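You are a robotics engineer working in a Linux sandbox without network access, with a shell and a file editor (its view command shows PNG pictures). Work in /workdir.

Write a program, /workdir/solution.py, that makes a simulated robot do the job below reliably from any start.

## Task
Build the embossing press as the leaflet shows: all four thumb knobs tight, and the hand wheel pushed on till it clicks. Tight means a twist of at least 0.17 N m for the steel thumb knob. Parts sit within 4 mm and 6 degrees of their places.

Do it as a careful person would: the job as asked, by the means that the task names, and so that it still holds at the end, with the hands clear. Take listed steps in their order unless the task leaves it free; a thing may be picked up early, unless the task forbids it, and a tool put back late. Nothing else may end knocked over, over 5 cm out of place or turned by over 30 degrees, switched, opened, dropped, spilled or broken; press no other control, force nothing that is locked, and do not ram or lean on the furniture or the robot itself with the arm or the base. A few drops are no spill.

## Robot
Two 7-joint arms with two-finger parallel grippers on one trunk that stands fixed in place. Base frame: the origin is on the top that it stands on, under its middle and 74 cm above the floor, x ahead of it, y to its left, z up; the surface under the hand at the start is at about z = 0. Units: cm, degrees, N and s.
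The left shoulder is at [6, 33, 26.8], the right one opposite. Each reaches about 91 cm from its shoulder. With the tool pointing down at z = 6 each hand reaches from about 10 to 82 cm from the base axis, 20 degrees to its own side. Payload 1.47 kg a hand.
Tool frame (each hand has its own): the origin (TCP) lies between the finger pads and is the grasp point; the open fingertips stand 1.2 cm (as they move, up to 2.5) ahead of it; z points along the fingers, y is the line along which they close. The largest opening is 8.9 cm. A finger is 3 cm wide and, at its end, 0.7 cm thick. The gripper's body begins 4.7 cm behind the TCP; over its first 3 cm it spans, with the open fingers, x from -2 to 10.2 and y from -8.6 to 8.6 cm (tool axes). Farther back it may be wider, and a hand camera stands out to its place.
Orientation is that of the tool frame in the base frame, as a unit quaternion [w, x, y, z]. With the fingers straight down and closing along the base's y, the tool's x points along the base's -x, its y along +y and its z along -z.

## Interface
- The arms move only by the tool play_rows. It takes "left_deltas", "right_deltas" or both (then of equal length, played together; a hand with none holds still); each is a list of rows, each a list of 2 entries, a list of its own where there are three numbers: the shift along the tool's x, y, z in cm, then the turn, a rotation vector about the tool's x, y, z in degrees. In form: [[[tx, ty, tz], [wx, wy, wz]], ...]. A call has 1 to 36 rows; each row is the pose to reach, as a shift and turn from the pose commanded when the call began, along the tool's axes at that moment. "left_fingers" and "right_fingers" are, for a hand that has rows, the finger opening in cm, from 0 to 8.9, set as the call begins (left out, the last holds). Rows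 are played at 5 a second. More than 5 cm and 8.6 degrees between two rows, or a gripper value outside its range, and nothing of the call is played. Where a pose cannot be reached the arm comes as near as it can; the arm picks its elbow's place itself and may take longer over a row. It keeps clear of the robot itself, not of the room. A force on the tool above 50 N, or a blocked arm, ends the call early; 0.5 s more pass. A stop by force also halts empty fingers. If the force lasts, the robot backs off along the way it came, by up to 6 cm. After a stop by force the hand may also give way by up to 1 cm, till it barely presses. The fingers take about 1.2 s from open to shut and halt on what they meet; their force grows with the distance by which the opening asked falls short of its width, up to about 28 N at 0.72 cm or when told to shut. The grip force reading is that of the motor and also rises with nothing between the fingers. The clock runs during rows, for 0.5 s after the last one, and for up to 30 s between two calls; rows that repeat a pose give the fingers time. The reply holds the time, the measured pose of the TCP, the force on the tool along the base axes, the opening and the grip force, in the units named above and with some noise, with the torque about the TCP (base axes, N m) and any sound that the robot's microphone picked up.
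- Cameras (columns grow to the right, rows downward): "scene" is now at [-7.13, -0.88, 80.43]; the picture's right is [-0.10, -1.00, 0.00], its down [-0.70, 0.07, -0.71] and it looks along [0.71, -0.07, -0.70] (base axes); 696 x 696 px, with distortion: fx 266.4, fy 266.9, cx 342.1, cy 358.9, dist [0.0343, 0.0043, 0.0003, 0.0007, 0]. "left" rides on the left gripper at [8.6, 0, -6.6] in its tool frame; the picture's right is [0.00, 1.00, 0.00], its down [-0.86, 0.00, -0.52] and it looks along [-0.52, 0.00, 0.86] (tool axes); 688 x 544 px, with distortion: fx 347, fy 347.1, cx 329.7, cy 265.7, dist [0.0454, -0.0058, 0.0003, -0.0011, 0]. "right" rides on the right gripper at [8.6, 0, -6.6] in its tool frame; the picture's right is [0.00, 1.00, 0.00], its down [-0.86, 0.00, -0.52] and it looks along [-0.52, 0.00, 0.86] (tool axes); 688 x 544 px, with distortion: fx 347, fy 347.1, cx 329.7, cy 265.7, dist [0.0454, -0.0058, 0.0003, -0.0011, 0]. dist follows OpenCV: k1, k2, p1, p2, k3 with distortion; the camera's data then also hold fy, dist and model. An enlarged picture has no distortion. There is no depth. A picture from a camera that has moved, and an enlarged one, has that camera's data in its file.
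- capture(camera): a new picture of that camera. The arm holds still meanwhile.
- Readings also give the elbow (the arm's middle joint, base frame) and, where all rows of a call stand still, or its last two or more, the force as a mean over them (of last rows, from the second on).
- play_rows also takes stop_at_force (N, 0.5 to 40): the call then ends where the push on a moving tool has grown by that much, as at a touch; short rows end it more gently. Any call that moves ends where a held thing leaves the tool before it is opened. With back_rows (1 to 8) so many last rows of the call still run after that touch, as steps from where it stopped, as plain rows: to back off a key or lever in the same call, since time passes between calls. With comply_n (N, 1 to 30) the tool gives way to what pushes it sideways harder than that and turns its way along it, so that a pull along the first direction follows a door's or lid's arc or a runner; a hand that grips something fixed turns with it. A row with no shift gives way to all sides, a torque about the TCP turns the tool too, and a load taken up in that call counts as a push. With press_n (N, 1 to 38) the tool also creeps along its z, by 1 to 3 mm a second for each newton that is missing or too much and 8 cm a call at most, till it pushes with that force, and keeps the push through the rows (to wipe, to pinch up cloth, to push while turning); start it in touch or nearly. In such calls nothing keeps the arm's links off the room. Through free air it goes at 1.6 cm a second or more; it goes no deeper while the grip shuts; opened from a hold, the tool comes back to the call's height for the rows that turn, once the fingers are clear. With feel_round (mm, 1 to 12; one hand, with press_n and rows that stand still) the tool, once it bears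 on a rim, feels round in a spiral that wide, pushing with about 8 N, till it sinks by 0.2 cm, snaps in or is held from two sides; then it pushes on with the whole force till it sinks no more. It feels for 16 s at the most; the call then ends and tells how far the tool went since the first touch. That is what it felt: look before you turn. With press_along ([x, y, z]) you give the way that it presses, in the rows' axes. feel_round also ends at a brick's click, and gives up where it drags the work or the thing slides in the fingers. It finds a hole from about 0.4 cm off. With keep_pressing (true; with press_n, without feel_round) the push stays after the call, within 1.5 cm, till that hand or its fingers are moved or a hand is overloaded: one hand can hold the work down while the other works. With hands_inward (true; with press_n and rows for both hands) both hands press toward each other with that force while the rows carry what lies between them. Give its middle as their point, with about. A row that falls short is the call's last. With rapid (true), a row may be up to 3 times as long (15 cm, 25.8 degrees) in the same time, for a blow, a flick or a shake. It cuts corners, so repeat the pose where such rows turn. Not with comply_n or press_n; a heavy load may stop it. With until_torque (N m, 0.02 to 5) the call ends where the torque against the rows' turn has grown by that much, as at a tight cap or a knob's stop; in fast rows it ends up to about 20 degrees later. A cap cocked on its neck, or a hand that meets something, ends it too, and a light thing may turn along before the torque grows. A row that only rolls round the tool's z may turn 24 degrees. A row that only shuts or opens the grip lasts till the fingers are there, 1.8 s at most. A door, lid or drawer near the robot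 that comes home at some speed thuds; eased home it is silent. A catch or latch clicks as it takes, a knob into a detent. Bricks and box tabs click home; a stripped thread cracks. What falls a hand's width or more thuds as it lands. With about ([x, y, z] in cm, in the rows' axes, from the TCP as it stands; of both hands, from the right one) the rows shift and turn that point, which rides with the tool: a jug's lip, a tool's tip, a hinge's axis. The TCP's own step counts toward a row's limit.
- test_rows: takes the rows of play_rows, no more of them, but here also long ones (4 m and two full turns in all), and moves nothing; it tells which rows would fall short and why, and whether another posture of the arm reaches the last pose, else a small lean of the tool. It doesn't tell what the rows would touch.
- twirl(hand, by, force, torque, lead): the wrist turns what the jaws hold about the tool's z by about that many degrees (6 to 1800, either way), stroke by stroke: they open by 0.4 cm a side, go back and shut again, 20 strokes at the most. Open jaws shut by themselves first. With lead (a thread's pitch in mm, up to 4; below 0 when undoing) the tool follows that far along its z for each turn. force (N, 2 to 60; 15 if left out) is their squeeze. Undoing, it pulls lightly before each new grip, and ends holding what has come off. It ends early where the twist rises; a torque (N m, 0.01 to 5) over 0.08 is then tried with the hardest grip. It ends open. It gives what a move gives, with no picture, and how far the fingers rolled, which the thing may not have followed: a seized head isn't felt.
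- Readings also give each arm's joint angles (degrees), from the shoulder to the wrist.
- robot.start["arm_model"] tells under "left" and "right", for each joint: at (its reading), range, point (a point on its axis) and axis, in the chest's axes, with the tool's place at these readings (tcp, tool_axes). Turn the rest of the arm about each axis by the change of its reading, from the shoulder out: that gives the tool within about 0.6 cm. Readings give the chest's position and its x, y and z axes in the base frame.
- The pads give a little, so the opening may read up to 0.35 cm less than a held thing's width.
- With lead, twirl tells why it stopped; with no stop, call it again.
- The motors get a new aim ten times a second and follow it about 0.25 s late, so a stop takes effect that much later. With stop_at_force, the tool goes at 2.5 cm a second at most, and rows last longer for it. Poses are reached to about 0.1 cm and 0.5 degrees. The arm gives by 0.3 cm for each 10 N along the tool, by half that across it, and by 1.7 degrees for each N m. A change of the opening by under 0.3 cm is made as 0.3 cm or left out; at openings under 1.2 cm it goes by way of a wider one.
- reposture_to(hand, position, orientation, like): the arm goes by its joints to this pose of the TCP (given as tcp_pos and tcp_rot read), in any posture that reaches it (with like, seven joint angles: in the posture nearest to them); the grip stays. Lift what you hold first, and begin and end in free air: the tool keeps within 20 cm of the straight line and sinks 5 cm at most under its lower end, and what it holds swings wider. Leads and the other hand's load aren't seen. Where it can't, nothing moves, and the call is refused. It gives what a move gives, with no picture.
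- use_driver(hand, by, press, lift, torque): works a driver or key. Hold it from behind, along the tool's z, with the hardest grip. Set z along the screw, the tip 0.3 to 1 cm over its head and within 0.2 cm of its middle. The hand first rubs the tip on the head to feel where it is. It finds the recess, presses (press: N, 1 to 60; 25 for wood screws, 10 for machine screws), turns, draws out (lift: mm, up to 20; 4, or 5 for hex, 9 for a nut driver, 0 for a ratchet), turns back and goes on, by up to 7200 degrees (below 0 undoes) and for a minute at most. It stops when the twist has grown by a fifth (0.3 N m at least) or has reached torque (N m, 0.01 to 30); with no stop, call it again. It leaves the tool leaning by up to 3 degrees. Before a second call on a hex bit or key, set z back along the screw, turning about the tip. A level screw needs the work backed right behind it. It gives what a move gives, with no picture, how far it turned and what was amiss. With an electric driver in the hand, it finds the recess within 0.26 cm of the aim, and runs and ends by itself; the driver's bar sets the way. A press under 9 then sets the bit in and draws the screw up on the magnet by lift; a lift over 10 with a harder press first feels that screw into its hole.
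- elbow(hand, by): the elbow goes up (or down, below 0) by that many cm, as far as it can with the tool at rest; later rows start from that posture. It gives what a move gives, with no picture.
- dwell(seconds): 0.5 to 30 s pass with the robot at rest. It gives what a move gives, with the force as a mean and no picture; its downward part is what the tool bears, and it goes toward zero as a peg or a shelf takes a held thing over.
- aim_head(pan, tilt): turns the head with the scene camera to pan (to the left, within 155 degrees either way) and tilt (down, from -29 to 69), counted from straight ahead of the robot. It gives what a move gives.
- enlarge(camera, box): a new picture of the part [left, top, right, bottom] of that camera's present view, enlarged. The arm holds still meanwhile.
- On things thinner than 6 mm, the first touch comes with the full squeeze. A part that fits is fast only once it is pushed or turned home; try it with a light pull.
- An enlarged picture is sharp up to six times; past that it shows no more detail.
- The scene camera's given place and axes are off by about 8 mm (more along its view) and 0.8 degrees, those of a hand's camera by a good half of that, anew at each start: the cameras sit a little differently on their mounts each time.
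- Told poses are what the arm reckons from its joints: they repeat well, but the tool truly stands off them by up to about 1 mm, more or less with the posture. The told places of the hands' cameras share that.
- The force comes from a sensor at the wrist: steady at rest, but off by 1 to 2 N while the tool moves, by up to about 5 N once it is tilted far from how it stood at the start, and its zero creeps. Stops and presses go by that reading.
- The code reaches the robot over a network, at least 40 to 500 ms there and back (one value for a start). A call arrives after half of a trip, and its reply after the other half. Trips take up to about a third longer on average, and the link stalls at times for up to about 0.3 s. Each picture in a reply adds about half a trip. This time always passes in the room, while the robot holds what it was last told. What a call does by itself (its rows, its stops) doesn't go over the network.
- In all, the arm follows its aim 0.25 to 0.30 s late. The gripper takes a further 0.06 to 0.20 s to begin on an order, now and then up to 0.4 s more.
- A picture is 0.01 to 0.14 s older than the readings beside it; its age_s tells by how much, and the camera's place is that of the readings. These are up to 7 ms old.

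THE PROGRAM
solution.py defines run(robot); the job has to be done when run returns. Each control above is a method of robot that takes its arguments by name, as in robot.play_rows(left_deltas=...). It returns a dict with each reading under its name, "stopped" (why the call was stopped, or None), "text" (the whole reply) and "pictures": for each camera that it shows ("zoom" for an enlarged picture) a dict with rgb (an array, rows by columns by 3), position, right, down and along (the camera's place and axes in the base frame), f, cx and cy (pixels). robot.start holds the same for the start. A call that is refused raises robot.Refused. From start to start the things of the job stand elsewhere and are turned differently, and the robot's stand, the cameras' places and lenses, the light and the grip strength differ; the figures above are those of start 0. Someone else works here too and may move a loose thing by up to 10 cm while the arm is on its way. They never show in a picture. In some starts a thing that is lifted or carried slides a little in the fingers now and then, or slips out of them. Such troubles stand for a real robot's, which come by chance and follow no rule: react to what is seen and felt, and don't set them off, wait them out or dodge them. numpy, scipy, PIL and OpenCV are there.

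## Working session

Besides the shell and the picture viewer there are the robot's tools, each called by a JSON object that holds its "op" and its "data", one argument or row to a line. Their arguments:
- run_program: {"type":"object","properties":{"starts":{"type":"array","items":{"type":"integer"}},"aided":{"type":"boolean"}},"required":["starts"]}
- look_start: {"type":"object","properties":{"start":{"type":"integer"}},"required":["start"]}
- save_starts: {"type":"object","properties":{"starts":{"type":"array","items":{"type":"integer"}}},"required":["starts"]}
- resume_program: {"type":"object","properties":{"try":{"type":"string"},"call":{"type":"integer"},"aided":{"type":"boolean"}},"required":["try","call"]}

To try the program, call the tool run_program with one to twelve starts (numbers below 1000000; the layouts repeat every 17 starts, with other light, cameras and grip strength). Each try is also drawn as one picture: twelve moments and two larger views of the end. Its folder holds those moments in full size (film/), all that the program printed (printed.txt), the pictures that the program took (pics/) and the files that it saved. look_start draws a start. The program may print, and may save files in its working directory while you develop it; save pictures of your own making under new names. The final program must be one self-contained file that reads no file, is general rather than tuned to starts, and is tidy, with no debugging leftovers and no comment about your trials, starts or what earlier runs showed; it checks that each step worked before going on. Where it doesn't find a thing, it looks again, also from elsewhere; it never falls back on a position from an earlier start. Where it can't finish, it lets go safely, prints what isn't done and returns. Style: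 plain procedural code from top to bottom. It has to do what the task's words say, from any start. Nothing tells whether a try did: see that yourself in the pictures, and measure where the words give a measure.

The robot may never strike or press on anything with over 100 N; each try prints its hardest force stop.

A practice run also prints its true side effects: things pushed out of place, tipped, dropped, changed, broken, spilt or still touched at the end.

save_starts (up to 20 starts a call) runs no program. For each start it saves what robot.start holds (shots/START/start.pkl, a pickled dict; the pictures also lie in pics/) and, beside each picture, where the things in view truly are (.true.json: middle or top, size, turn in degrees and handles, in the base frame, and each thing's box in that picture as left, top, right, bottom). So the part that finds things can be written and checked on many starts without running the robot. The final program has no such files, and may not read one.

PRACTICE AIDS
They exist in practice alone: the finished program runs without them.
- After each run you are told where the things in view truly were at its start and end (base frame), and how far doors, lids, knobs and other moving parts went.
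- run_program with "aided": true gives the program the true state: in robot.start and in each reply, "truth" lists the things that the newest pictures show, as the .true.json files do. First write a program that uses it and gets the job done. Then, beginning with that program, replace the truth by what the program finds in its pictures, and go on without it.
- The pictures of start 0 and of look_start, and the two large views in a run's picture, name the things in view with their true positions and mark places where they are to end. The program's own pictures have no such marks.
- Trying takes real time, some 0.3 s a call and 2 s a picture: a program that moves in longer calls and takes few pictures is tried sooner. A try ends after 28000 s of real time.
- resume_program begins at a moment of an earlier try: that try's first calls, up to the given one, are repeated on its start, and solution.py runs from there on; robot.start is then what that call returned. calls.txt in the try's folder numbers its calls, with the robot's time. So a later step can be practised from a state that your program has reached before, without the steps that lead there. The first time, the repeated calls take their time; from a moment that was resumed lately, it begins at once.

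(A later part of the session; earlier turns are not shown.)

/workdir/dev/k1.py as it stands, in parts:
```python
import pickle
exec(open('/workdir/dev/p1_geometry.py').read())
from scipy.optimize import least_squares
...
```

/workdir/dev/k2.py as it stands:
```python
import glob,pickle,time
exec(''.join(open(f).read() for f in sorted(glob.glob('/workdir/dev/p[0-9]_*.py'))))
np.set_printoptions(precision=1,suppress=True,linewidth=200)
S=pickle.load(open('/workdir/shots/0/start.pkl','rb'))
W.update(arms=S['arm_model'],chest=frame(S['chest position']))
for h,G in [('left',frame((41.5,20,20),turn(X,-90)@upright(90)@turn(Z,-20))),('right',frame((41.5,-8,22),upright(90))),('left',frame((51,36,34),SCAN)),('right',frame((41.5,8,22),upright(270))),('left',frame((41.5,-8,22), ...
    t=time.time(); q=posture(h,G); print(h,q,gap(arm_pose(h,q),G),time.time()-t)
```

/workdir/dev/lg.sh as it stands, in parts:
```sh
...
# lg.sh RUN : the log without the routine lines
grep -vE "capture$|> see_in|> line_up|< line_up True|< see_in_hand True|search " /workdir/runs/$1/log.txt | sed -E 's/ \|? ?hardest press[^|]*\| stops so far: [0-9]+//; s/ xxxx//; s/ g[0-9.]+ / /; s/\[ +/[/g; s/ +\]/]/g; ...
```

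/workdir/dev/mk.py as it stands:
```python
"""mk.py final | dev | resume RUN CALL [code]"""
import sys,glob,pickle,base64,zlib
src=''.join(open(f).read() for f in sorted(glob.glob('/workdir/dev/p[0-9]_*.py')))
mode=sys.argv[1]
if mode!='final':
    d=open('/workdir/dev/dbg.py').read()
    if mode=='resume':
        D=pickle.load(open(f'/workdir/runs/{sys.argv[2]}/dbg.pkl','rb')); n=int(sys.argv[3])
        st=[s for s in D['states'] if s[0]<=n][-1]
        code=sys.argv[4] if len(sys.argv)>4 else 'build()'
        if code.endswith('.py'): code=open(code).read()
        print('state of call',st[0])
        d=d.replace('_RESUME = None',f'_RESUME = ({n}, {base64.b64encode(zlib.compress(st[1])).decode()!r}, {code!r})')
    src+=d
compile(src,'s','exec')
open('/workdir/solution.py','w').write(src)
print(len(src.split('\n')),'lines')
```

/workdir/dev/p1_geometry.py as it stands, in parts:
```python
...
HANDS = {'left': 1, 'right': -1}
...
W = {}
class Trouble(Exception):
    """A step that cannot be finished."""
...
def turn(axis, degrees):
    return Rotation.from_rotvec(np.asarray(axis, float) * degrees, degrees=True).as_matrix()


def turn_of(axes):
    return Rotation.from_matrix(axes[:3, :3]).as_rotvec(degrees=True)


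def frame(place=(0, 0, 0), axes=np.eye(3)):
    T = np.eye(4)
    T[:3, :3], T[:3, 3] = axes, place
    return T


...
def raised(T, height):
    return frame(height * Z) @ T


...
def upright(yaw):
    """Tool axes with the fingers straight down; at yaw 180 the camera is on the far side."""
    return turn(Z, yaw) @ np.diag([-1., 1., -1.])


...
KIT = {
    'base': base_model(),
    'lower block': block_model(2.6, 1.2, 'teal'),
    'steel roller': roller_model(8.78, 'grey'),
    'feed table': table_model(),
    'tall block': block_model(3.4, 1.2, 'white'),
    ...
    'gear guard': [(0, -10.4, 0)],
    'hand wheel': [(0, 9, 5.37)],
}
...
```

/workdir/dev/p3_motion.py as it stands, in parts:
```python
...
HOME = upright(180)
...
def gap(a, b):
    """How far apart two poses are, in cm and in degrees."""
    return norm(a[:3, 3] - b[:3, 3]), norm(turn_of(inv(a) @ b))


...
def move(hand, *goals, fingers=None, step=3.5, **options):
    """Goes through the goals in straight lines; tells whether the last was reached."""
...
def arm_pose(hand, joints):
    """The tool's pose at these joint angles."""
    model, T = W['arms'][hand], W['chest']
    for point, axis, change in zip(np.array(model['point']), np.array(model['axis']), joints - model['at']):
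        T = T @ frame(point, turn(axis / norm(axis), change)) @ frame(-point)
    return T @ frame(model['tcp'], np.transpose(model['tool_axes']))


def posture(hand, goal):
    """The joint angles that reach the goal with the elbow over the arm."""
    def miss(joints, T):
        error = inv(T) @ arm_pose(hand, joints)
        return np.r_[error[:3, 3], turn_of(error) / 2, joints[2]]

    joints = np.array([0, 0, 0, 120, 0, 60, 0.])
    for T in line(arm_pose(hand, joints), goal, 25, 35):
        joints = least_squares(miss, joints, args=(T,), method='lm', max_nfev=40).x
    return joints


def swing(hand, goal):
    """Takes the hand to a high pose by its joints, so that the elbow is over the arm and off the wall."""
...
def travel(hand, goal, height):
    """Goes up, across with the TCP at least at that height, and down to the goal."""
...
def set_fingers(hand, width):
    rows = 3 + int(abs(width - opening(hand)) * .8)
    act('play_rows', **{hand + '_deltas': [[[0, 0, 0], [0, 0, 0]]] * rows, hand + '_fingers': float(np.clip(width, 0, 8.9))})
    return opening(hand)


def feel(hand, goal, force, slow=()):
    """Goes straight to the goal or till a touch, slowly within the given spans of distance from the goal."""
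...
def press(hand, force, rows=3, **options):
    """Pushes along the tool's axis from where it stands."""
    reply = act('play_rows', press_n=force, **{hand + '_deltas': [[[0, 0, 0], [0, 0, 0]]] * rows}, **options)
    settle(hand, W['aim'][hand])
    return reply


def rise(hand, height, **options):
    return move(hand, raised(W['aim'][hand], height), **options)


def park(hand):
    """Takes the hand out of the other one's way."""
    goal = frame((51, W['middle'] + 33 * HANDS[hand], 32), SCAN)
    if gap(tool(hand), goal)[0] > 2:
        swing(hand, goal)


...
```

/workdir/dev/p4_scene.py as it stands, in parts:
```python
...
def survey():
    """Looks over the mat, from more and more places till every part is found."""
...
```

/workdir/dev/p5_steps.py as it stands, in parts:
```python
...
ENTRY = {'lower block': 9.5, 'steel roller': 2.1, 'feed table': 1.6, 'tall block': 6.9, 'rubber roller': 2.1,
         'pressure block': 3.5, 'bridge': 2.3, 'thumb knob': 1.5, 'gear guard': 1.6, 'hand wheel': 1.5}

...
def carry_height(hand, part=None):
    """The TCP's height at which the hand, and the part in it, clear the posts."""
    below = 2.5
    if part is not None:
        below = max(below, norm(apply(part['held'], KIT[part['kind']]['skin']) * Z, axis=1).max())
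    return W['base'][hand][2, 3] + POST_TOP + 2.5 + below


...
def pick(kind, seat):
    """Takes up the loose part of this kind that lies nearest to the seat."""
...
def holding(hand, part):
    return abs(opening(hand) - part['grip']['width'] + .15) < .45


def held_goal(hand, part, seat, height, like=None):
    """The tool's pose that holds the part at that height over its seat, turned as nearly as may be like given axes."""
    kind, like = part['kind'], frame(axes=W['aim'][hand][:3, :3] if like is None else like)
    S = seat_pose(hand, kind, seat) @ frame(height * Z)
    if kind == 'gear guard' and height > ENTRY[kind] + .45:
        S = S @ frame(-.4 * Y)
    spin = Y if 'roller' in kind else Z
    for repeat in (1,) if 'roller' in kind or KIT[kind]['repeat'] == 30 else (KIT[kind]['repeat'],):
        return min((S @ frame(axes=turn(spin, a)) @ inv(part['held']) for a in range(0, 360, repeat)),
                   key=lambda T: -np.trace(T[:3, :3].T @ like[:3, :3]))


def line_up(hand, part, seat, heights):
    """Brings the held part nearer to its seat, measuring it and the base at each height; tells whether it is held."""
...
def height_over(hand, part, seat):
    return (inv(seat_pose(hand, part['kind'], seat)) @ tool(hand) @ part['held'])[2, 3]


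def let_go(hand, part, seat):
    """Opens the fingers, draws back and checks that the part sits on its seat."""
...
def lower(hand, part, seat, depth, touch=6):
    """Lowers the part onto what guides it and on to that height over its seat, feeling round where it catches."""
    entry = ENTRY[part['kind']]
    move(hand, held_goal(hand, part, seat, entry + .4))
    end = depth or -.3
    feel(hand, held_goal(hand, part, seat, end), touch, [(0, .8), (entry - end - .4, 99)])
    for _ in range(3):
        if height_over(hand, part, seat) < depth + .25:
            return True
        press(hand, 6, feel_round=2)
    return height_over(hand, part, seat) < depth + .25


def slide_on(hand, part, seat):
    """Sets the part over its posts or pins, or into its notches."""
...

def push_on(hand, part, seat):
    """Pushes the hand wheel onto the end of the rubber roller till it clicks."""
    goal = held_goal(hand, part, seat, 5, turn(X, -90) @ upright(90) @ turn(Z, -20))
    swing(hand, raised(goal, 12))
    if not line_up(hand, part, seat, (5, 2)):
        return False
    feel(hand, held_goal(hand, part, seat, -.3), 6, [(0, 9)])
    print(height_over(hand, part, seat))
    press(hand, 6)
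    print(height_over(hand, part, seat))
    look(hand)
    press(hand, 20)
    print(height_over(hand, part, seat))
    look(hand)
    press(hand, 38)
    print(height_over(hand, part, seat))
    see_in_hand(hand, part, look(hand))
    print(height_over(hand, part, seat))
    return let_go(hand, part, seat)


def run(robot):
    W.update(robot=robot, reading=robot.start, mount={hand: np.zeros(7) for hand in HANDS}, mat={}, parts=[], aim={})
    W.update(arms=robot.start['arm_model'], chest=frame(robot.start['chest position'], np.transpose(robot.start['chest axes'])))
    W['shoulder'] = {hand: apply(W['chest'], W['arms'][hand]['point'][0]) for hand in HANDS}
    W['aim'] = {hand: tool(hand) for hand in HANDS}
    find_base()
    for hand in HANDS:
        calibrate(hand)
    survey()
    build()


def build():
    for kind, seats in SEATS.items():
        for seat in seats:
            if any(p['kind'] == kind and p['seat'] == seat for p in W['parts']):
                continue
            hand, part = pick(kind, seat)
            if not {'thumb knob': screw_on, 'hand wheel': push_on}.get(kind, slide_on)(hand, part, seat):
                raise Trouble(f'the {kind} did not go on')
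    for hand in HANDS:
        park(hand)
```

View /workdir/v/b.png

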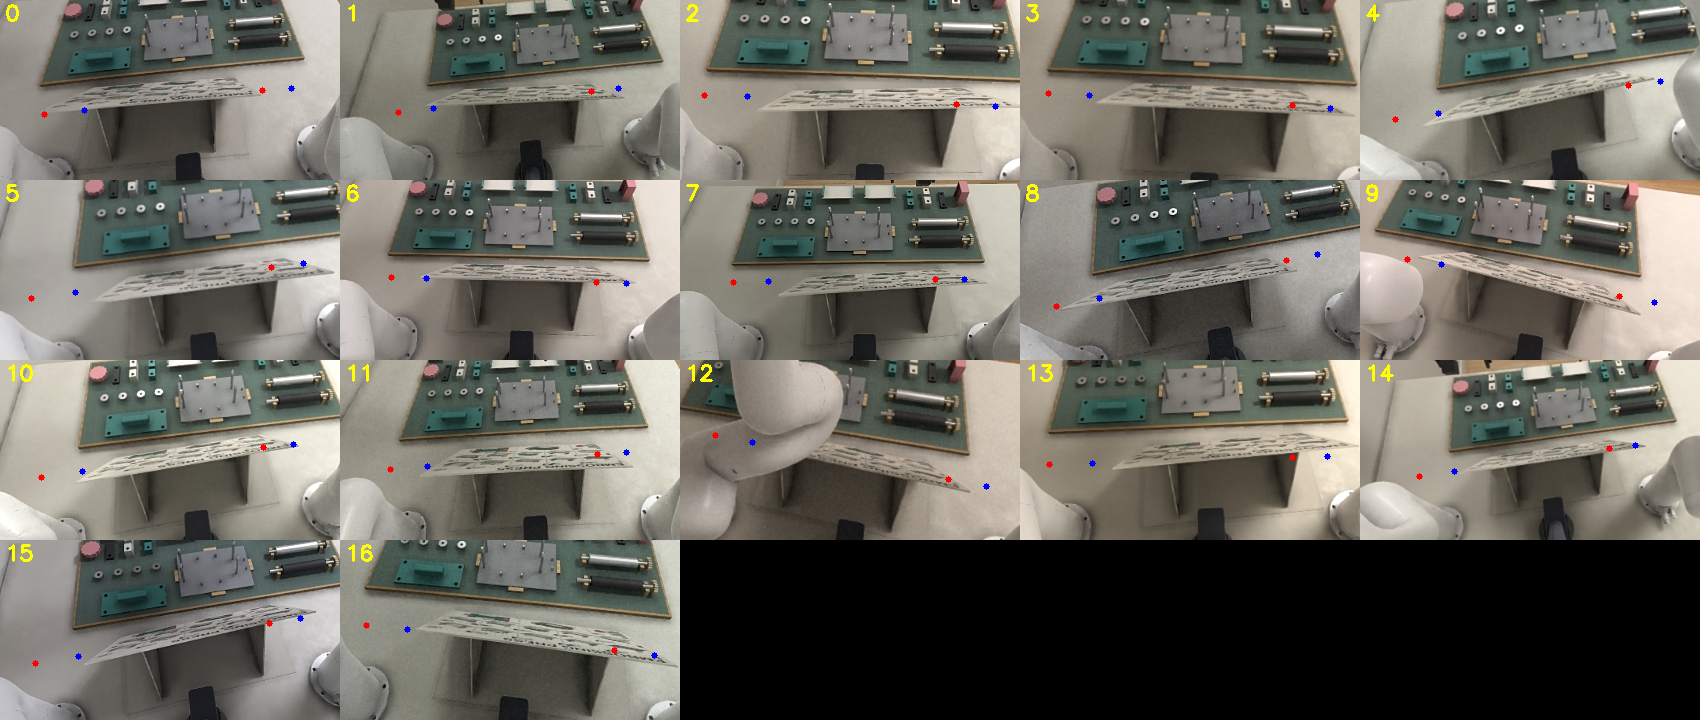

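```bash
cd /workdir/dev; python3 - <<'E'
s=open('p1_geometry.py').read()
s=s.replace("'hand wheel': [(0, 9, 5.37)]","'hand wheel': [(0, 9.3, 5.37)]")
open('p1_geometry.py','w').write(s)
s=open('p3_motion.py').read()
s=s.replace('''with the elbow over the arm."""
    def miss''','''with the elbow over the arm, and the upper arm never turned outward."""
    def miss''')
s=s.replace("turn_of(error) / 2, joints[2]]","turn_of(error) / 2, min(joints[0] - 8, -joints[2])]")
open('p3_motion.py','w').write(s)
s=open('p5_steps.py').read()
s=s.replace("'hand wheel': 1.5}","'hand wheel': 1.1}")
a=s.index("def push_on"); b=s.index("def run(")
s=s[:a]+'''def push_on(hand, part, seat):
    """Pushes the hand wheel onto the end of the rubber roller till it clicks."""
    goal = held_goal(hand, part, seat, 4.5, turn(X, -90) @ upright(90) @ turn(Z, -20))
    swing(hand, raised(goal, 10))
    if not line_up(hand, part, seat, (4.5, 1.8)):
        return False
    feel(hand, held_goal(hand, part, seat, 0), 6, [(0, 9)])
    heard = press(hand, 16, comply_n=4)['text']
    if height_over(hand, part, seat) > .8:
        heard += press(hand, 16, feel_round=3)['text']
    if 'snap' not in heard:
        heard += press(hand, 38, comply_n=4)['text']
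    return 'snap' in heard and let_go(hand, part, seat)


def put_back(hand, part):
    """Clears the hand after a step that failed; what it still holds goes back to where it lay."""
    if part['seat'] is None and holding(hand, part):
        move(hand, W['aim'][hand] @ frame(-ENTRY[part['kind']] * Z), step=1)
        goal = part['pose'] @ inv(part['held'])
        travel(hand, raised(goal, 2), carry_height(hand, part))
        feel(hand, raised(goal, -.3), 4, [(0, .8)])
        set_fingers(hand, part['grip']['open'])
    rise(hand, 6)
    W['parts'] = [p for p in W['parts'] if p is not part]
    survey()


'''+s[b:]
a=s.index("            hand, part = pick(kind, seat)"); b=s.index("    for hand in HANDS:\n        park(hand)")
s=s[:a]+'''            for _ in range(3):
                hand, part = pick(kind, seat)
                if {'thumb knob': screw_on, 'hand wheel': push_on}.get(kind, slide_on)(hand, part, seat):
                    break
                put_back(hand, part)
            else:
                raise Trouble(f'the {kind} did not go on')
'''+s[b:]
s=s.replace("""    for repeat in (1,) if 'roller' in kind or KIT[kind]['repeat'] == 30 else (KIT[kind]['repeat'],):
        return min((S @ frame(axes=turn(spin, a)) @ inv(part['held']) for a in range(0, 360, repeat)),
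                   key=lambda T: -np.trace(T[:3, :3].T @ like[:3, :3]))
""","""    repeat = 1 if 'roller' in kind or KIT[kind]['repeat'] == 30 else KIT[kind]['repeat']
    return max((S @ frame(axes=turn(spin, a)) @ inv(part['held']) for a in range(0, 360, repeat)),
               key=lambda T: np.trace(T[:3, :3].T @ like))
""").replace("kind, like = part['kind'], frame(axes=W['aim'][hand][:3, :3] if like is None else like)","kind, like = part['kind'], W['aim'][hand][:3, :3] if like is None else like")
open('p5_steps.py','w').write(s)
E
cat >> k2.py <<'E'
for h,G in [('left',frame((41.5,30,8),turn(X,-90)@upright(90)@turn(Z,-20))),('left',frame((41.5,30,18),turn(X,-90)@upright(90)@turn(Z,-20))),('right',frame((55,-45,22),upright(90))),('left',frame((55,48,22),HOME))]:
    t=time.time(); q=posture(h,G); print(h,q,gap(arm_pose(h,q),G),time.time()-t)
E
python3 k2.py; python3 mk.py dev
```

```text
left [   8.    15.7  -28.7  139.3   75.2  105.2 -136.4] (np.float64(2.6586074758753436e-14), np.float64(3.585726551676966e-14)) 0.0405731201171875
right [ 35.1  -6.1   0.  125.1   0.   61.  125.1] (np.float64(2.1316282072803006e-14), np.float64(1.967644395068948e-14)) 0.02638721466064453
left [  8.  -13.8 -10.7 115.5  -2.2  68.1  -1.9] (np.float64(3.1776437161565096e-14), np.float64(1.4045883464856075e-14)) 0.009097814559936523
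right [ 49.1  14.2  -0.  100.4   0.   65.4 -40.9] (np.float64(1.0048591735576161e-14), np.float64(2.724859590158849e-14)) 0.02613234519958496
left [ 49.1  14.2  -0.  100.4   0.   65.4 169.1] (np.float64(2.2469334198890888e-14), np.float64(5.496466747653817e-14)) 0.03458237648010254
left [   8.    52.4  -43.   121.1   74.1  125.6 -156.2] (np.float64(1.5888218580782548e-14), np.float64(2.3101762615832002e-14)) 0.038405656814575195
left [   8.    31.7  -44.7  127.6   68.1  122.  -144. ] (np.float64(3.097183980245201e-14), np.float64(3.1835063514126494e-14)) 0.03766679763793945
right [  8.    7.6 -22.9 109.8   3.3  63.2  73.8] (np.float64(1.5888218580782548e-14), np.float64(2.875829979615778e-14)) 0.021655797958374023
left [  8.    9.5 -26.7 107.9   4.7  63.7 -20.4] (np.float64(1.5888218580782548e-14), np.float64(1.2091814939260768e-14)) 0.008849620819091797
1162 lines
```

{"op": "run_program", "data": {
  "starts": [17,18,22,26,29,30],
  "aided": true
}}

```text
start 17: the program ran to its end; ended at 1482 s after 447 calls; force stops 0; side effects: none; picture: runs/015_start17/film.png
truly, at the start (base frame, cm): lower bearing block middle [55.0, -16.5, 2.8], turned 90.0 degrees; tall bearing block middle [55.0, -22.5, 3.2], turned 90.0 degrees; pressure block middle [55.0, -28.5, 2.1], turned 90.0 degrees; feed table middle [57.0, -5.5, 3.7], turned 90.0 degrees; lower bearing block middle [55.0, 20.5, 2.8], turned 90.0 degrees; tall bearing block middle [55.0, 26.5, 3.2], turned 90.0 degrees; pressure block middle [55.0, 32.5, 2.1], turned 90.0 degrees; feed table middle [57.0, 9.5, 3.7], turned 90.0 degrees; steel roller middle [44.1, -25.2, 3.9], turned 180.0 degrees; rubber roller middle [37.1, -24.4, 3.9], turned 180.0 degrees; press bridge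 middle [36.0, 25.5, 3.2], turned 90.0 degrees; gear guard middle [55.0, -34.5, 5.5], turned 90.0 degrees; steel thumb knob middle [45.5, 18.5, 2.4], turned 90.0 degrees; steel thumb knob middle [45.5, 24.1, 2.4], turned 90.0 degrees; steel thumb knob middle [45.5, 29.7, 2.4], turned 90.0 degrees; steel thumb knob middle [45.5, 35.3, 2.4], turned 90.0 degrees
truly, at the end (base frame, cm): lower bearing block middle [41.5, -4.6, 4.0], turned 90.0 degrees; tall bearing block middle [41.6, -4.6, 7.0], turned 90.0 degrees; pressure block middle [41.5, -4.6, 9.3], turned 90.0 degrees; feed table middle [46.0, 3.1, 4.9], turned 90.0 degrees; lower bearing block middle [41.5, 11.0, 4.0], turned 90.0 degrees; tall bearing block middle [41.6, 11.0, 7.0], turned 90.0 degrees; pressure block middle [41.6, 11.1, 9.3], turned 90.0 degrees; feed table middle [36.9, 3.1, 4.9], turned 90.0 degrees; steel roller middle [41.5, 2.5, 4.7], turned 180.0 degrees; press bridge middle [41.5, 3.1, 11.6], turned 90.0 degrees; gear guard middle [41.5, -7.2, 6.7], turned 90.0 degrees; steel thumb knob middle [38.9, -4.6, 11.5], turned 150.0 degrees; steel thumb knob middle [44.1, -4.6, 11.5], turned 144.0 degrees; steel thumb knob middle [38.9, 11.0, 11.5], turned -155.0 degrees; steel thumb knob middle [44.1, 11.0, 11.5], turned -165.0 degrees; hand wheel middle [41.6, 13.8, 8.1], turned 0.0 degrees
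calls 447 real 2677 cpu 30

start 18: the program ran to its end; ended at 37 s after 19 calls; force stops 0; side effects: none; picture: runs/015_start18/film.png
truly, at the start (base frame, cm): lower bearing block middle [55.0, -26.5, 2.8], turned 90.0 degrees; tall bearing block middle [55.0, -32.5, 3.2], turned 90.0 degrees; pressure block middle [55.0, -38.5, 2.1], turned 90.0 degrees; feed table middle [57.0, -15.5, 3.7], turned 90.0 degrees; lower bearing block middle [55.0, 10.5, 2.8], turned 90.0 degrees; tall bearing block middle [55.0, 16.5, 3.2], turned 90.0 degrees; pressure block middle [55.0, 22.5, 2.1], turned 90.0 degrees; feed table middle [57.0, -0.5, 3.7], turned 90.0 degrees; steel roller middle [44.1, -35.2, 3.9], turned 180.0 degrees; rubber roller middle [37.1, -34.4, 3.9], turned 180.0 degrees; press bridge middle [36.0, 15.5, 3.2], turned 90.0 degrees; gear guard middle [55.0, -44.5, 5.5], turned 90.0 degrees; steel thumb knob middle [45.5, 8.5, 2.4], turned 90.0 degrees; steel thumb knob middle [45.5, 14.1, 2.4], turned 90.0 degrees; steel thumb knob middle [45.5, 19.7, 2.4], turned 90.0 degrees; steel thumb knob middle [45.5, 25.3, 2.4], turned 90.0 degrees
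truly, at the end (base frame, cm): lower bearing block middle [55.0, -26.5, 2.8], turned 90.0 degrees; tall bearing block middle [55.0, -32.5, 3.2], turned 90.0 degrees; pressure block middle [55.0, -38.5, 2.1], turned 90.0 degrees; feed table middle [57.0, -15.5, 3.7], turned 90.0 degrees; lower bearing block middle [55.0, 10.5, 2.8], turned 90.0 degrees; tall bearing block middle [55.0, 16.5, 3.2], turned 90.0 degrees; pressure block middle [55.0, 22.5, 2.1], turned 90.0 degrees; feed table middle [57.0, -0.5, 3.7], turned 90.0 degrees; steel roller middle [44.1, -35.2, 3.9], turned 180.0 degrees; rubber roller middle [37.1, -34.4, 3.9], turned 180.0 degrees; press bridge middle [36.0, 15.5, 3.2], turned 90.0 degrees; gear guard middle [55.0, -44.5, 5.5], turned 90.0 degrees; steel thumb knob middle [45.5, 8.5, 2.4], turned 90.0 degrees; steel thumb knob middle [45.5, 14.1, 2.4], turned 90.0 degrees; steel thumb knob middle [45.5, 19.7, 2.4], turned 90.0 degrees; steel thumb knob middle [45.5, 25.3, 2.4], turned 90.0 degrees
Traceback (most recent call last):
  File "solution.py", line 1153, in run
    _run(robot)
    ~~~~^^^^^^^
  File "solution.py", line 1002, in run
    calibrate(hand)
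    ~~~~~~~~~^^^^^^
  File "solution.py", line 1044, in outer
    out = inner(*a, **k)
  File "solution.py", line 742, in calibrate
    raise Trouble('the base of the press could not be measured')
<run_path>.Trouble: the base of the press could not be measured

calls 19 real 32 cpu 4

start 22: the program ran to its end; ended at 752 s after 242 calls; force stops 0; side effects: none; picture: runs/015_start22/film.png
truly, at the start (base frame, cm): lower bearing block middle [55.0, -26.5, 2.8], turned 90.0 degrees; tall bearing block middle [55.0, -32.5, 3.2], turned 90.0 degrees; pressure block middle [55.0, -38.5, 2.1], turned 90.0 degrees; feed table middle [57.0, -15.5, 3.7], turned 90.0 degrees; lower bearing block middle [55.0, 10.5, 2.8], turned 90.0 degrees; tall bearing block middle [55.0, 16.5, 3.2], turned 90.0 degrees; pressure block middle [55.0, 22.5, 2.1], turned 90.0 degrees; feed table middle [57.0, -0.5, 3.7], turned 90.0 degrees; steel roller middle [44.1, -35.2, 3.9], turned 180.0 degrees; rubber roller middle [37.1, -34.4, 3.9], turned 180.0 degrees; press bridge middle [36.0, 15.5, 3.2], turned 90.0 degrees; gear guard middle [55.0, -44.5, 5.5], turned 90.0 degrees; steel thumb knob middle [45.5, 8.5, 2.4], turned 90.0 degrees; steel thumb knob middle [45.5, 14.1, 2.4], turned 90.0 degrees; steel thumb knob middle [45.5, 19.7, 2.4], turned 90.0 degrees; steel thumb knob middle [45.5, 25.3, 2.4], turned 90.0 degrees
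truly, at the end (base frame, cm): lower bearing block middle [41.6, -14.7, 4.0], turned 90.0 degrees; tall bearing block middle [55.0, -32.5, 3.2], turned 90.0 degrees; pressure block middle [55.0, -38.5, 2.1], turned 90.0 degrees; feed table middle [57.0, -15.5, 3.7], turned 90.0 degrees; lower bearing block middle [41.5, 1.0, 4.0], turned 90.0 degrees; tall bearing block middle [55.0, 16.5, 3.2], turned 90.0 degrees; pressure block middle [55.0, 22.5, 2.1], turned 90.0 degrees; feed table middle [57.0, -0.5, 3.7], turned 90.0 degrees; steel roller middle [44.1, -35.2, 3.9], turned 180.0 degrees; rubber roller middle [37.1, -34.4, 3.9], turned 180.0 degrees; press bridge middle [36.0, 15.5, 3.2], turned 90.0 degrees; gear guard middle [55.0, -44.5, 5.5], turned 90.0 degrees; steel thumb knob middle [45.5, 8.5, 2.4], turned 90.0 degrees; steel thumb knob middle [45.5, 14.1, 2.4], turned 90.0 degrees; steel thumb knob middle [45.5, 19.7, 2.4], turned 90.0 degrees; steel thumb knob middle [45.5, 25.3, 2.4], turned 90.0 degrees
Traceback (most recent call last):
  File "solution.py", line 1153, in run
    _run(robot)
    ~~~~^^^^^^^
  File "solution.py", line 1004, in run
    build()
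    ~~~~~^^
  File "solution.py", line 1013, in build
    hand, part = pick(kind, seat)
                 ~~~~^^^^^^^^^^^^
  File "solution.py", line 1044, in outer
    out = inner(*a, **k)
  File "solution.py", line 876, in pick
    raise Trouble(f'no {kind} could be taken up')
<run_path>.Trouble: no lower block could be taken up

calls 242 real 932 cpu 388

start 26: the program ran to its end; ended at 358 s after 203 calls; force stops 0; side effects: none; picture: runs/015_start26/film.png
truly, at the start (base frame, cm): lower bearing block middle [55.0, -6.5, 2.8], turned 90.0 degrees; tall bearing block middle [55.0, -12.5, 3.2], turned 90.0 degrees; pressure block middle [55.0, -18.5, 2.1], turned 90.0 degrees; feed table middle [57.0, 4.5, 3.7], turned 90.0 degrees; lower bearing block middle [55.0, 30.5, 2.8], turned 90.0 degrees; tall bearing block middle [55.0, 36.5, 3.2], turned 90.0 degrees; pressure block middle [55.0, 42.5, 2.1], turned 90.0 degrees; feed table middle [57.0, 19.5, 3.7], turned 90.0 degrees; steel roller middle [44.1, -15.2, 3.9], turned 180.0 degrees; rubber roller middle [37.1, -14.4, 3.9], turned 180.0 degrees; press bridge middle [36.0, 35.5, 3.2], turned 90.0 degrees; gear guard middle [55.0, -24.5, 5.5], turned 90.0 degrees; steel thumb knob middle [45.5, 28.5, 2.4], turned 90.0 degrees; steel thumb knob middle [45.5, 34.1, 2.4], turned 90.0 degrees; steel thumb knob middle [45.5, 39.7, 2.4], turned 90.0 degrees; steel thumb knob middle [45.5, 45.3, 2.4], turned 90.0 degrees
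truly, at the end (base frame, cm): lower bearing block middle [41.6, 5.4, 4.0], turned 90.0 degrees; tall bearing block middle [55.0, -12.5, 3.2], turned 90.0 degrees; pressure block middle [55.0, -18.5, 2.1], turned 90.0 degrees; feed table middle [46.1, 13.2, 4.9], turned 90.0 degrees; lower bearing block middle [41.5, 20.9, 4.0], turned 90.0 degrees; tall bearing block middle [55.0, 36.5, 3.2], turned 90.0 degrees; pressure block middle [55.0, 42.5, 2.1], turned 90.0 degrees; feed table middle [36.9, 13.2, 4.9], turned 90.0 degrees; steel roller middle [41.5, 12.5, 4.7], turned -180.0 degrees; rubber roller middle [37.1, -14.4, 3.9], turned 180.0 degrees; press bridge middle [36.0, 35.5, 3.2], turned 90.0 degrees; gear guard middle [55.0, -24.5, 5.5], turned 90.0 degrees; steel thumb knob middle [45.5, 28.5, 2.4], turned 90.0 degrees; steel thumb knob middle [45.5, 34.1, 2.4], turned 90.0 degrees; steel thumb knob middle [45.5, 39.7, 2.4], turned 90.0 degrees; steel thumb knob middle [45.5, 45.3, 2.4], turned 90.0 degrees
Traceback (most recent call last):
  File "solution.py", line 1153, in run
    _run(robot)
    ~~~~^^^^^^^
  File "solution.py", line 1004, in run
    build()
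    ~~~~~^^
  File "solution.py", line 1013, in build
    hand, part = pick(kind, seat)
                 ~~~~^^^^^^^^^^^^
  File "solution.py", line 1044, in outer
    out = inner(*a, **k)
  File "solution.py", line 876, in pick
    raise Trouble(f'no {kind} could be taken up')
<run_path>.Trouble: no feed table could be taken up

calls 203 real 399 cpu 48

start 29: the program ran to its end; ended at 1408 s after 580 calls; force stops 0; side effects: none; picture: runs/015_start29/film.png
truly, at the start (base frame, cm): lower bearing block middle [55.0, -6.5, 2.8], turned 90.0 degrees; tall bearing block middle [55.0, -12.5, 3.2], turned 90.0 degrees; pressure block middle [55.0, -18.5, 2.1], turned 90.0 degrees; feed table middle [57.0, 4.5, 3.7], turned 90.0 degrees; lower bearing block middle [55.0, 30.5, 2.8], turned 90.0 degrees; tall bearing block middle [55.0, 36.5, 3.2], turned 90.0 degrees; pressure block middle [55.0, 42.5, 2.1], turned 90.0 degrees; feed table middle [57.0, 19.5, 3.7], turned 90.0 degrees; steel roller middle [44.1, -15.2, 3.9], turned 180.0 degrees; rubber roller middle [37.1, -14.4, 3.9], turned 180.0 degrees; press bridge middle [36.0, 35.5, 3.2], turned 90.0 degrees; gear guard middle [55.0, -24.5, 5.5], turned 90.0 degrees; steel thumb knob middle [45.5, 28.5, 2.4], turned 90.0 degrees; steel thumb knob middle [45.5, 34.1, 2.4], turned 90.0 degrees; steel thumb knob middle [45.5, 39.7, 2.4], turned 90.0 degrees; steel thumb knob middle [45.5, 45.3, 2.4], turned 90.0 degrees
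truly, at the end (base frame, cm): lower bearing block middle [41.6, 5.4, 4.0], turned 90.0 degrees; tall bearing block middle [41.5, 5.4, 7.0], turned 90.0 degrees; pressure block middle [41.6, 5.4, 9.3], turned 90.0 degrees; feed table middle [46.1, 13.2, 4.9], turned 89.0 degrees; lower bearing block middle [41.5, 20.9, 4.0], turned 90.0 degrees; tall bearing block middle [41.5, 21.0, 7.0], turned 90.0 degrees; pressure block middle [41.5, 20.9, 9.3], turned 90.0 degrees; feed table middle [36.8, 13.1, 4.9], turned 90.0 degrees; steel roller middle [41.5, 12.5, 4.7], turned -180.0 degrees; press bridge middle [41.5, 13.1, 11.6], turned 90.0 degrees; gear guard middle [41.5, 2.8, 6.7], turned 90.0 degrees; steel thumb knob middle [38.9, 5.4, 11.5], turned 153.0 degrees; steel thumb knob middle [44.1, 5.4, 11.5], turned 149.0 degrees; steel thumb knob middle [38.9, 21.0, 11.5], turned -132.0 degrees; steel thumb knob middle [44.1, 21.0, 11.5], turned -141.0 degrees; hand wheel middle [41.6, 23.7, 8.1], turned 0.0 degrees
Traceback (most recent call last):
  File "solution.py", line 1153, in run
    _run(robot)
    ~~~~^^^^^^^
  File "solution.py", line 1004, in run
    build()
    ~~~~~^^
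  File "solution.py", line 1013, in build
    hand, part = pick(kind, seat)
                 ~~~~^^^^^^^^^^^^
  File "solution.py", line 1044, in outer
    out = inner(*a, **k)
  File "solution.py", line 876, in pick
    raise Trouble(f'no {kind} could be taken up')
<run_path>.Trouble: no hand wheel could be taken up

calls 580 real 2270 cpu 44

start 30: the program ran to its end; ended at 214 s after 106 calls; force stops 0; side effects: none; picture: runs/015_start30/film.png
truly, at the start (base frame, cm): lower bearing block middle [55.0, -16.5, 2.8], turned 90.0 degrees; tall bearing block middle [55.0, -22.5, 3.2], turned 90.0 degrees; pressure block middle [55.0, -28.5, 2.1], turned 90.0 degrees; feed table middle [57.0, -5.5, 3.7], turned 90.0 degrees; lower bearing block middle [55.0, 20.5, 2.8], turned 90.0 degrees; tall bearing block middle [55.0, 26.5, 3.2], turned 90.0 degrees; pressure block middle [55.0, 32.5, 2.1], turned 90.0 degrees; feed table middle [57.0, 9.5, 3.7], turned 90.0 degrees; steel roller middle [44.1, -25.2, 3.9], turned 180.0 degrees; rubber roller middle [37.1, -24.4, 3.9], turned 180.0 degrees; press bridge middle [36.0, 25.5, 3.2], turned 90.0 degrees; gear guard middle [55.0, -34.5, 5.5], turned 90.0 degrees; steel thumb knob middle [45.5, 18.5, 2.4], turned 90.0 degrees; steel thumb knob middle [45.5, 24.1, 2.4], turned 90.0 degrees; steel thumb knob middle [45.5, 29.7, 2.4], turned 90.0 degrees; steel thumb knob middle [45.5, 35.3, 2.4], turned 90.0 degrees
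truly, at the end (base frame, cm): lower bearing block middle [55.8, -13.5, 2.8], turned 87.0 degrees; tall bearing block middle [55.0, -22.5, 3.2], turned 90.0 degrees; pressure block middle [55.0, -28.5, 2.1], turned 90.0 degrees; feed table middle [57.1, -5.5, 3.7], turned 89.0 degrees; lower bearing block middle [55.0, 20.5, 2.8], turned 90.0 degrees; tall bearing block middle [55.0, 26.5, 3.2], turned 90.0 degrees; pressure block middle [55.0, 32.5, 2.1], turned 90.0 degrees; feed table middle [57.0, 9.5, 3.7], turned 90.0 degrees; steel roller middle [44.1, -25.1, 3.9], turned 180.0 degrees; rubber roller middle [37.1, -24.3, 3.9], turned 180.0 degrees; press bridge middle [36.0, 25.5, 3.2], turned 90.0 degrees; gear guard middle [55.0, -34.5, 5.5], turned 90.0 degrees; steel thumb knob middle [45.5, 18.5, 2.4], turned 90.0 degrees; steel thumb knob middle [45.5, 24.1, 2.4], turned 90.0 degrees; steel thumb knob middle [45.5, 29.7, 2.4], turned 90.0 degrees; steel thumb knob middle [45.5, 35.3, 2.4], turned 90.0 degrees
Traceback (most recent call last):
  File "solution.py", line 1153, in run
    _run(robot)
    ~~~~^^^^^^^
  File "solution.py", line 1004, in run
    build()
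    ~~~~~^^
  File "solution.py", line 1013, in build
    hand, part = pick(kind, seat)
                 ~~~~^^^^^^^^^^^^
  File "solution.py", line 1044, in outer
    out = inner(*a, **k)
  File "solution.py", line 876, in pick
    raise Trouble(f'no {kind} could be taken up')
<run_path>.Trouble: no lower block could be taken up

calls 106 real 220 cpu 48
```

```bash
cd /workdir; ls runs | tail -8; for s in 17 18 22 26 29 30; do echo "=== $s"; grep -E "< calibrate|heard|leant|False|REFUSED|left the tool|slid|slip" runs/015_start$s/log.txt | sed -E 's/ rel\[.*el\[[^]]*\]//; s/hardest press[^|]*\| stops so far: [0-9]+//; s/ +/ /g' | cut -c1-200 | head -30; done
```

```text
013_start0
014_start0
015_start17
015_start18
015_start22
015_start26
015_start29
015_start30
=== 17
< calibrate [ 0.14 0.4 -0.44 -0.08 -0.48 -0.32 -0.38] base [41.46 3.18 2.7 ] r[-0. -0. 0.06]
< calibrate [ 0.36 -0.04 -1. -0.33 -0.29 -0.29 -0.38] base [41.54 3.11 2.7 ] r[-0. -0. -0.15]
> slide_on lower block
< slide_on True
> slide_on lower block
< slide_on True
> slide_on steel roller
< slide_on True
> slide_on feed table
< slide_on True
> slide_on feed table
< slide_on True
> slide_on tall block
< slide_on True
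> slide_on tall block
< slide_on True
> slide_on rubber roller
< slide_on True
> slide_on pressure block
< slide_on True
> slide_on pressure block
< slide_on True
> slide_on bridge
< slide_on True
 #343 t835 l n=4 n=2 about=[-0.04, -0.04, 3.04] deltas=24 -> [44.11 -4.59 14.38] e[ 0.02 -0.02 -0.26] | the left upper arm leant on something, up to 6 N
> slide_on gear guard
< slide_on True
 #442 t1470 l n=38 deltas=3 n=4 -> [41.5 15.43 7.76] e[ 0.09 -0.19 -0.15] | heard: snap
=== 18
=== 22
< calibrate [ 0.03 0.22 -0.66 0.37 0. -0.49 -0.57] base [41.48 -6.74 2.7 ] r[-0. -0. 0.13]
< calibrate [-0.38 0.26 1.15 -0.38 0.25 0.2 -0.37] base [41.57 -6.82 2.7 ] r[ 0. -0. -0.02]
> slide_on lower block
< slide_on True
> slide_on lower block
 #73 t146 l deltas=7 -> [50.51 7.46 18.95] e[2.32 1.67 0.06] | heard: thud | stopped in row 6 (left hand): the held thing left the tool; the commanded pose is now the measured one
 < line_up False
< slide_on False
> slide_on lower block
 < let_go False
< slide_on False
< take_stock False bridge [35.9 15.5 1.6] [-0. 0. 0.]; feed table [57. -0.5 1.6] [-0. 0. 0.]; feed table [ 57.1 -15.6 1.6] [ 0. -0. 180.]; hand wheel [54.9 28.2 1.5] [-0. 0. 0.]; thumb knob [45.4 14.2
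< take_stock False bridge [35.9 15.5 1.6] [-0. 0. 0.]; feed table [ 57. -15.4 1.5] [-0. -0. 0.]; feed table [57. -0.5 1.6] [-0. 0. 0.]; tall block [54.9 16.7 1.5] [ 0. -0. -0.]; hand wheel [54.9 28.2 
< take_stock False bridge [35.9 15.5 1.6] [-0. 0. 0.]; hand wheel [55. 28. 1.5] [ 0. -0. 0.]; feed table [ 57. -15.4 1.5] [-0. -0. 0.]; feed table [57. -0.4 1.5] [-0. -0. 0.]; tall block [54.9 16.7 1.
< take_stock False bridge [35.9 15.5 1.6] [-0. 0. 0.]; feed table [57.1 -0.5 1.5] [0. 0. 0.]; hand wheel [55. 28. 1.5] [ 0. -0. 0.]; feed table [ 57. -15.4 1.5] [-0. -0. 0.]; tall block [54.9 16.7 1.5
 < take_stock False bridge [35.9 15.5 1.6] [0. 0. 0.]; feed table [ 57.1 -15.6 1.6] [ 0. -0. 180.]; feed table [57. -0.5 1.6] [ -0. -0. -180.]; hand wheel [54.9 28.2 1.5] [-0. 0. 0.]; thumb knob [45.4
 < take_stock False bridge [35.9 15.5 1.6] [0. 0. 0.]; feed table [ 57.1 -15.6 1.6] [ 0. -0. 180.]; feed table [57. -0.5 1.6] [ -0. -0. -180.]; tall block [54.9 16.7 1.5] [0. 0. 0.]; hand wheel [54.9 
 < take_stock False bridge [35.9 15.5 1.6] [0. 0. 0.]; hand wheel [55. 28. 1.4] [ 0. -0. 30.]; feed table [ 57.1 -15.6 1.6] [ 0. -0. 180.]; feed table [57. -0.4 1.5] [-0. -0. 0.]; tall block [54.9 16.
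 < take_stock False bridge [35.9 15.5 1.6] [0. 0. 0.]; hand wheel [55. 28. 1.4] [ 0. -0. 30.]; feed table [57.1 -0.5 1.5] [ 0. 0. -0.]; feed table [ 57.1 -15.6 1.6] [ 0. -0. 180.]; tall block [54.9 16
 < take_stock False bridge [35.9 15.5 1.6] [-0. 0. 0.]; feed table [57. -0.5 1.6] [-0. 0. 0.]; feed table [ 57.1 -15.6 1.6] [ 0. -0. -0.]; hand wheel [54.9 28.1 1.5] [-0. 0. 30.]; pressure block [ 55.
 < take_stock False bridge [35.9 15.5 1.6] [-0. 0. 0.]; feed table [57. -0.5 1.6] [-0. 0. 0.]; feed table [ 57. -15.4 1.5] [-0. -0. 0.]; tall block [54.9 16.7 1.5] [0. 0. 0.]; hand wheel [54.9 28.1 1.
 < take_stock False bridge [35.9 15.5 1.6] [-0. 0. 0.]; hand wheel [55. 27.9 1.5] [ 0. -0. 0.]; feed table [57. -0.5 1.6] [-0. 0. 0.]; feed table [ 57. -15.4 1.5] [-0. -0. 0.]; tall block [54.9 16.7 1
 < take_stock False bridge [35.9 15.5 1.6] [-0. 0. 0.]; hand wheel [55. 27.9 1.5] [ 0. -0. 0.]; feed table [57.1 -0.5 1.5] [-0. 0. 0.]; feed table [ 57. -15.4 1.5] [-0. -0. 0.]; tall block [54.9 16.7 
 < take_stock False bridge [35.9 15.5 1.6] [-0. 0. 0.]; feed table [57. -0.5 1.6] [-0. 0. 0.]; hand wheel [54.9 28.1 1.5] [-0. 0. 30.]; feed table [ 57.1 -15.6 1.6] [ 0. 0. -0.]; thumb knob [45.4 8.5 
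 < take_stock False bridge [35.9 15.5 1.6] [-0. 0. 0.]; feed table [ 57. -15.4 1.5] [ 0. -0. 0.]; feed table [57. -0.5 1.6] [-0. 0. 0.]; hand wheel [54.9 28.1 1.5] [-0. 0. 30.]; tall block [54.9 16.7 
 < take_stock False bridge [35.9 15.5 1.6] [-0. 0. 0.]; hand wheel [55. 27.9 1.5] [ 0. -0. 30.]; feed table [ 57. -15.4 1.5] [ 0. -0. 0.]; feed table [57. -0.5 1.6] [-0. -0. 0.]; tall block [54.9 16.7
 < take_stock False bridge [35.9 15.5 1.6] [-0. 0. 0.]; hand wheel [55. 27.9 1.5] [ 0. -0. 30.]; feed table [57.1 -0.5 1.5] [ -0. 0. -180.]; feed table [ 57. -15.4 1.5] [ 0. -0. 0.]; gear guard [ 55.1
 < take_stock False bridge [35.9 15.5 1.6] [-0. 0. 0.]; feed table [57. -0.5 1.6] [-0. 0. 0.]; feed table [ 57.1 -15.6 1.5] [-0. 0. -0.]; hand wheel [54.9 28.1 1.5] [-0. 0. -0.]; pressure block [ 55.1
 < take_stock False bridge [35.9 15.5 1.6] [-0. 0. 0.]; feed table [57. -0.5 1.6] [-0. 0. 0.]; feed table [ 57.1 -15.6 1.5] [-0. 0. -0.]; hand wheel [54.9 28.1 1.5] [-0. 0. -0.]; tall block [54.9 16.7
 < take_stock False bridge [35.9 15.5 1.6] [ -1. -0. -180.]; hand wheel [55. 27.9 1.4] [ 0. -0. 0.]; feed table [57. -0.5 1.6] [-0. 0. 0.]; feed table [ 57.1 -15.6 1.5] [-0. 0. -0.]; tall block [54.9 
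=== 26
< calibrate [ 0.12 0.03 0.87 -0.34 -0.33 -0.14 -0.37] base [41.45 13.19 2.7 ] r[-0. -0. 0.27]
< calibrate [ 0.03 -0.22 0.01 -0.07 -0.07 -0.09 -0.35] base [41.45 13.13 2.7 ] r[-0. 0. -0.1]
> slide_on lower block
< slide_on True
> slide_on lower block
< slide_on True
> slide_on steel roller
< slide_on True
> slide_on feed table
< slide_on True
> slide_on feed table
 #140 t230 r deltas=4 -> [46.12 13.08 11.74] e[ 0.02 -0.04 0.08] | stopped in row 4 (right hand): the held thing left the tool; the commanded pose is now the measured one
 < line_up False
< slide_on False
=== 29
< calibrate [ 0.46 0.54 0.14 0.17 -0.24 -0.45 -0.45] base [41.43 13.27 2.7 ] r[0. 0. 0.07]
< calibrate [-0.21 -0.28 -0.66 0.08 0.27 -0.02 -0.59] base [41.47 13.22 2.7 ] r[ 0. -0. -0.1]
> slide_on lower block
< slide_on True
> slide_on lower block
< slide_on True
> slide_on steel roller
< slide_on True
> slide_on feed table
< slide_on True
> slide_on feed table
< slide_on True
> slide_on tall block
< slide_on True
> slide_on tall block
< slide_on True
> slide_on rubber roller
< slide_on True
> slide_on pressure block
< slide_on True
> slide_on pressure block
< slide_on True
> slide_on bridge
< slide_on True
> slide_on gear guard
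< slide_on True
 #425 t1207 l n=38 deltas=3 n=4 -> [41.45 25.41 7.74] e[ 0.14 -0.21 -0.05] | heard: snap
 #427 t1211 l deltas=6 -> [41.42 30.77 7.85] e[ 0.11 -1.81 0.02] | the left upper arm leant on something, up to 4 N
 < let_go False
< push_on False
=== 30
< calibrate [ 0.1 0.12 0.82 0.11 0.35 -0.22 -0.39] base [41.63 3.23 2.7 ] r[-0. -0. 0.07]
< calibrate [-0.05 -0.01 0.38 0.02 0.03 0.04 -0.29] base [41.47 3.21 2.7 ] r[-0. -0. -0.14]
```

```bash
cd /workdir; cut -c1-260 runs/015_start18/log.txt | head -40
```

```text
#1 t4 l reposture_to position=[51.0, 26.0, 34.0] like=[9.59, -12.63, -0.0, 114.66, -1.79, 68.11, 10.13] orientation=[-0.0, 1.0, -0.0, 0.09] -> [50.98 26.03 33.99] rel[ -0.  -10.   -0.1] F[0. 0. 0.] M[-0.01  0.01  0.  ] w8.88 g0.1 j[ 10 -13   0 115  -2  68  10]
#2 t5 l  deltas=3 fingers=8.9 -> [50.97 26.01 33.99] rel[ -0.  -10.   -0.2] F[0.1 0.1 0.2] M[-0.02  0.02  0.  ] w8.88 g0.2 j[ 10 -13   0 115  -2  68  10] el[ 5. 33. 56.] e[-0.03  0.   -0.01]
#3 l capture
search 3 base 0.27 [41.2 -7.8  2.8] [-0. -0. -0.]
#4 t11 r reposture_to position=[51.0, -26.0, 34.0] like=[9.64, -12.59, -0.0, 114.61, -1.79, 68.13, 10.16] orientation=[-0.0, 1.0, -0.0, 0.09] -> [ 51.01 -26.01  33.99] rel[-0.2 -9.9  0.1] F[-0.2  0.2  0.3] M[-0.03 -0.03 -0.01] w8.88 g0.1 j[ 10 -12   0 114  -2 
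#5 t12 r  deltas=3 fingers=8.9 -> [ 50.99 -26.    33.99] rel[-0.2 -9.9  0.2] F[-0.1  0.   0.1] M[ 0.   -0.01 -0.01] w8.88 g0.1 j[ 10 -13   0 114  -2  68  10] el[  5. -33.  56.] e[-0.01  0.   -0.01]
#6 r capture
search 6 base 0.55 [42.1 -6.3  2.8] [ 1. -0. -0.] | 0.28 [42.1 -9.3  2.7] [  0.  -0. 180.]
> calibrate left
  #7 t17 r reposture_to position=[51.0, -39.31, 32.0] like=[8.0, -13.24, -14.94, 118.02, -2.42, 64.86, -6.02] orientation=[-0.0, 1.0, -0.0, 0.09] -> [ 51.   -39.25  32.03] rel[ -0.  -10.   -0.2] F[-0.3  0.7 -0.1] M[-0.09 -0.04 -0.03] w8.88 g0.0 j[  7 -13 -14 1
  #8 t19 l reposture_to position=[42.1, 0.53, 21.49] like=[36.27, -3.77, -0.0, 127.73, 22.48, 46.14, 22.01] orientation=[0.17, 0.98, -0.0, 0.0] -> [42.14  0.61 21.56] rel[-20.1   0.    0. ] F[-0.1  0.4  0.1] M[-0.05 -0.01  0.  ] w8.88 g0.1 j[ 32  -4   4 128  2
  #9 l capture
  #10 t22 l reposture_to position=[42.1, -6.31, 20.7] like=[47.41, 13.14, 0.0, 104.1, 0.0, 62.75, -42.57] orientation=[0.0, -0.71, 0.71, 0.0] -> [42.15 -6.27 20.68] rel[ -0.   -0.1 -90.2] F[0.  0.2 0. ] M[-0.04  0.    0.  ] w8.88 g0.0 j[ 43  13   5 104  -1  63
  #11 l capture
  #12 t26 l reposture_to position=[47.06, -6.31, 20.0] like=[39.5, 31.05, 0.0, 77.96, 10.17, 83.56, 37.26] orientation=[0.0, 0.99, -0.0, -0.14] -> [47.03 -6.33 20.03] rel[ 0.1 16.  -0.1] F[0.1 0.2 0. ] M[-0.04  0.01  0.01] w8.88 g0.2 j[40 31 -1 78 10 84 37] el
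  #13 l capture
  #14 t30 l reposture_to position=[42.1, -6.31, 20.7] like=[47.41, 13.11, -0.0, 104.14, 0.0, 62.74, 137.43] orientation=[0.0, 0.71, 0.71, 0.0] -> [42.07 -6.27 20.73] rel[-0.3  0.  89.8] F[0.1 0.  0.4] M[-0.01  0.03  0.01] w8.88 g0.0 j[ 50  13  -3 104   1  62 1
  #15 l capture
  #16 t33 l reposture_to position=[35.92, -6.31, 21.72] like=[58.26, -1.05, -0.0, 123.45, -20.16, 49.69, 70.34] orientation=[-0.0, 0.99, -0.0, 0.16] -> [35.94 -6.32 21.77] rel[  0.1 -17.9  -0.1] F[-0.1 -0.1 -0.1] M[ 0.02 -0.02  0.01] w8.88 g0.1 j[ 52  -1   6 1
  #17 l capture
  #18 t36 l reposture_to position=[42.1, -10.83, 28.31] like=[53.08, 26.12, 0.0, 71.97, -5.98, 89.93, 53.53] orientation=[-0.09, 1.0, -0.0, -0.0] -> [ 42.09 -10.88  28.3 ] rel[10.   0.2 -0.1] F[-0.2  0.5 -0.1] M[-0.08 -0.03 -0.01] w8.88 g0.1 j[52 26  1 72 -6 9
  #19 l capture
Traceback (most recent call last):
  File "solution.py", line 1153, in run
    _run(robot)
    ~~~~^^^^^^^
  File "solution.py", line 1002, in run
    calibrate(hand)
    ~~~~~~~~~^^^^^^
  File "solution.py", line 1044, in outer
    out = inner(*a, **k)
  File "solution.py", line 742, in calibrate
    raise Trouble('the base of the press could not be measured')
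<run_path>.Trouble: the base of the press could not be measured
```

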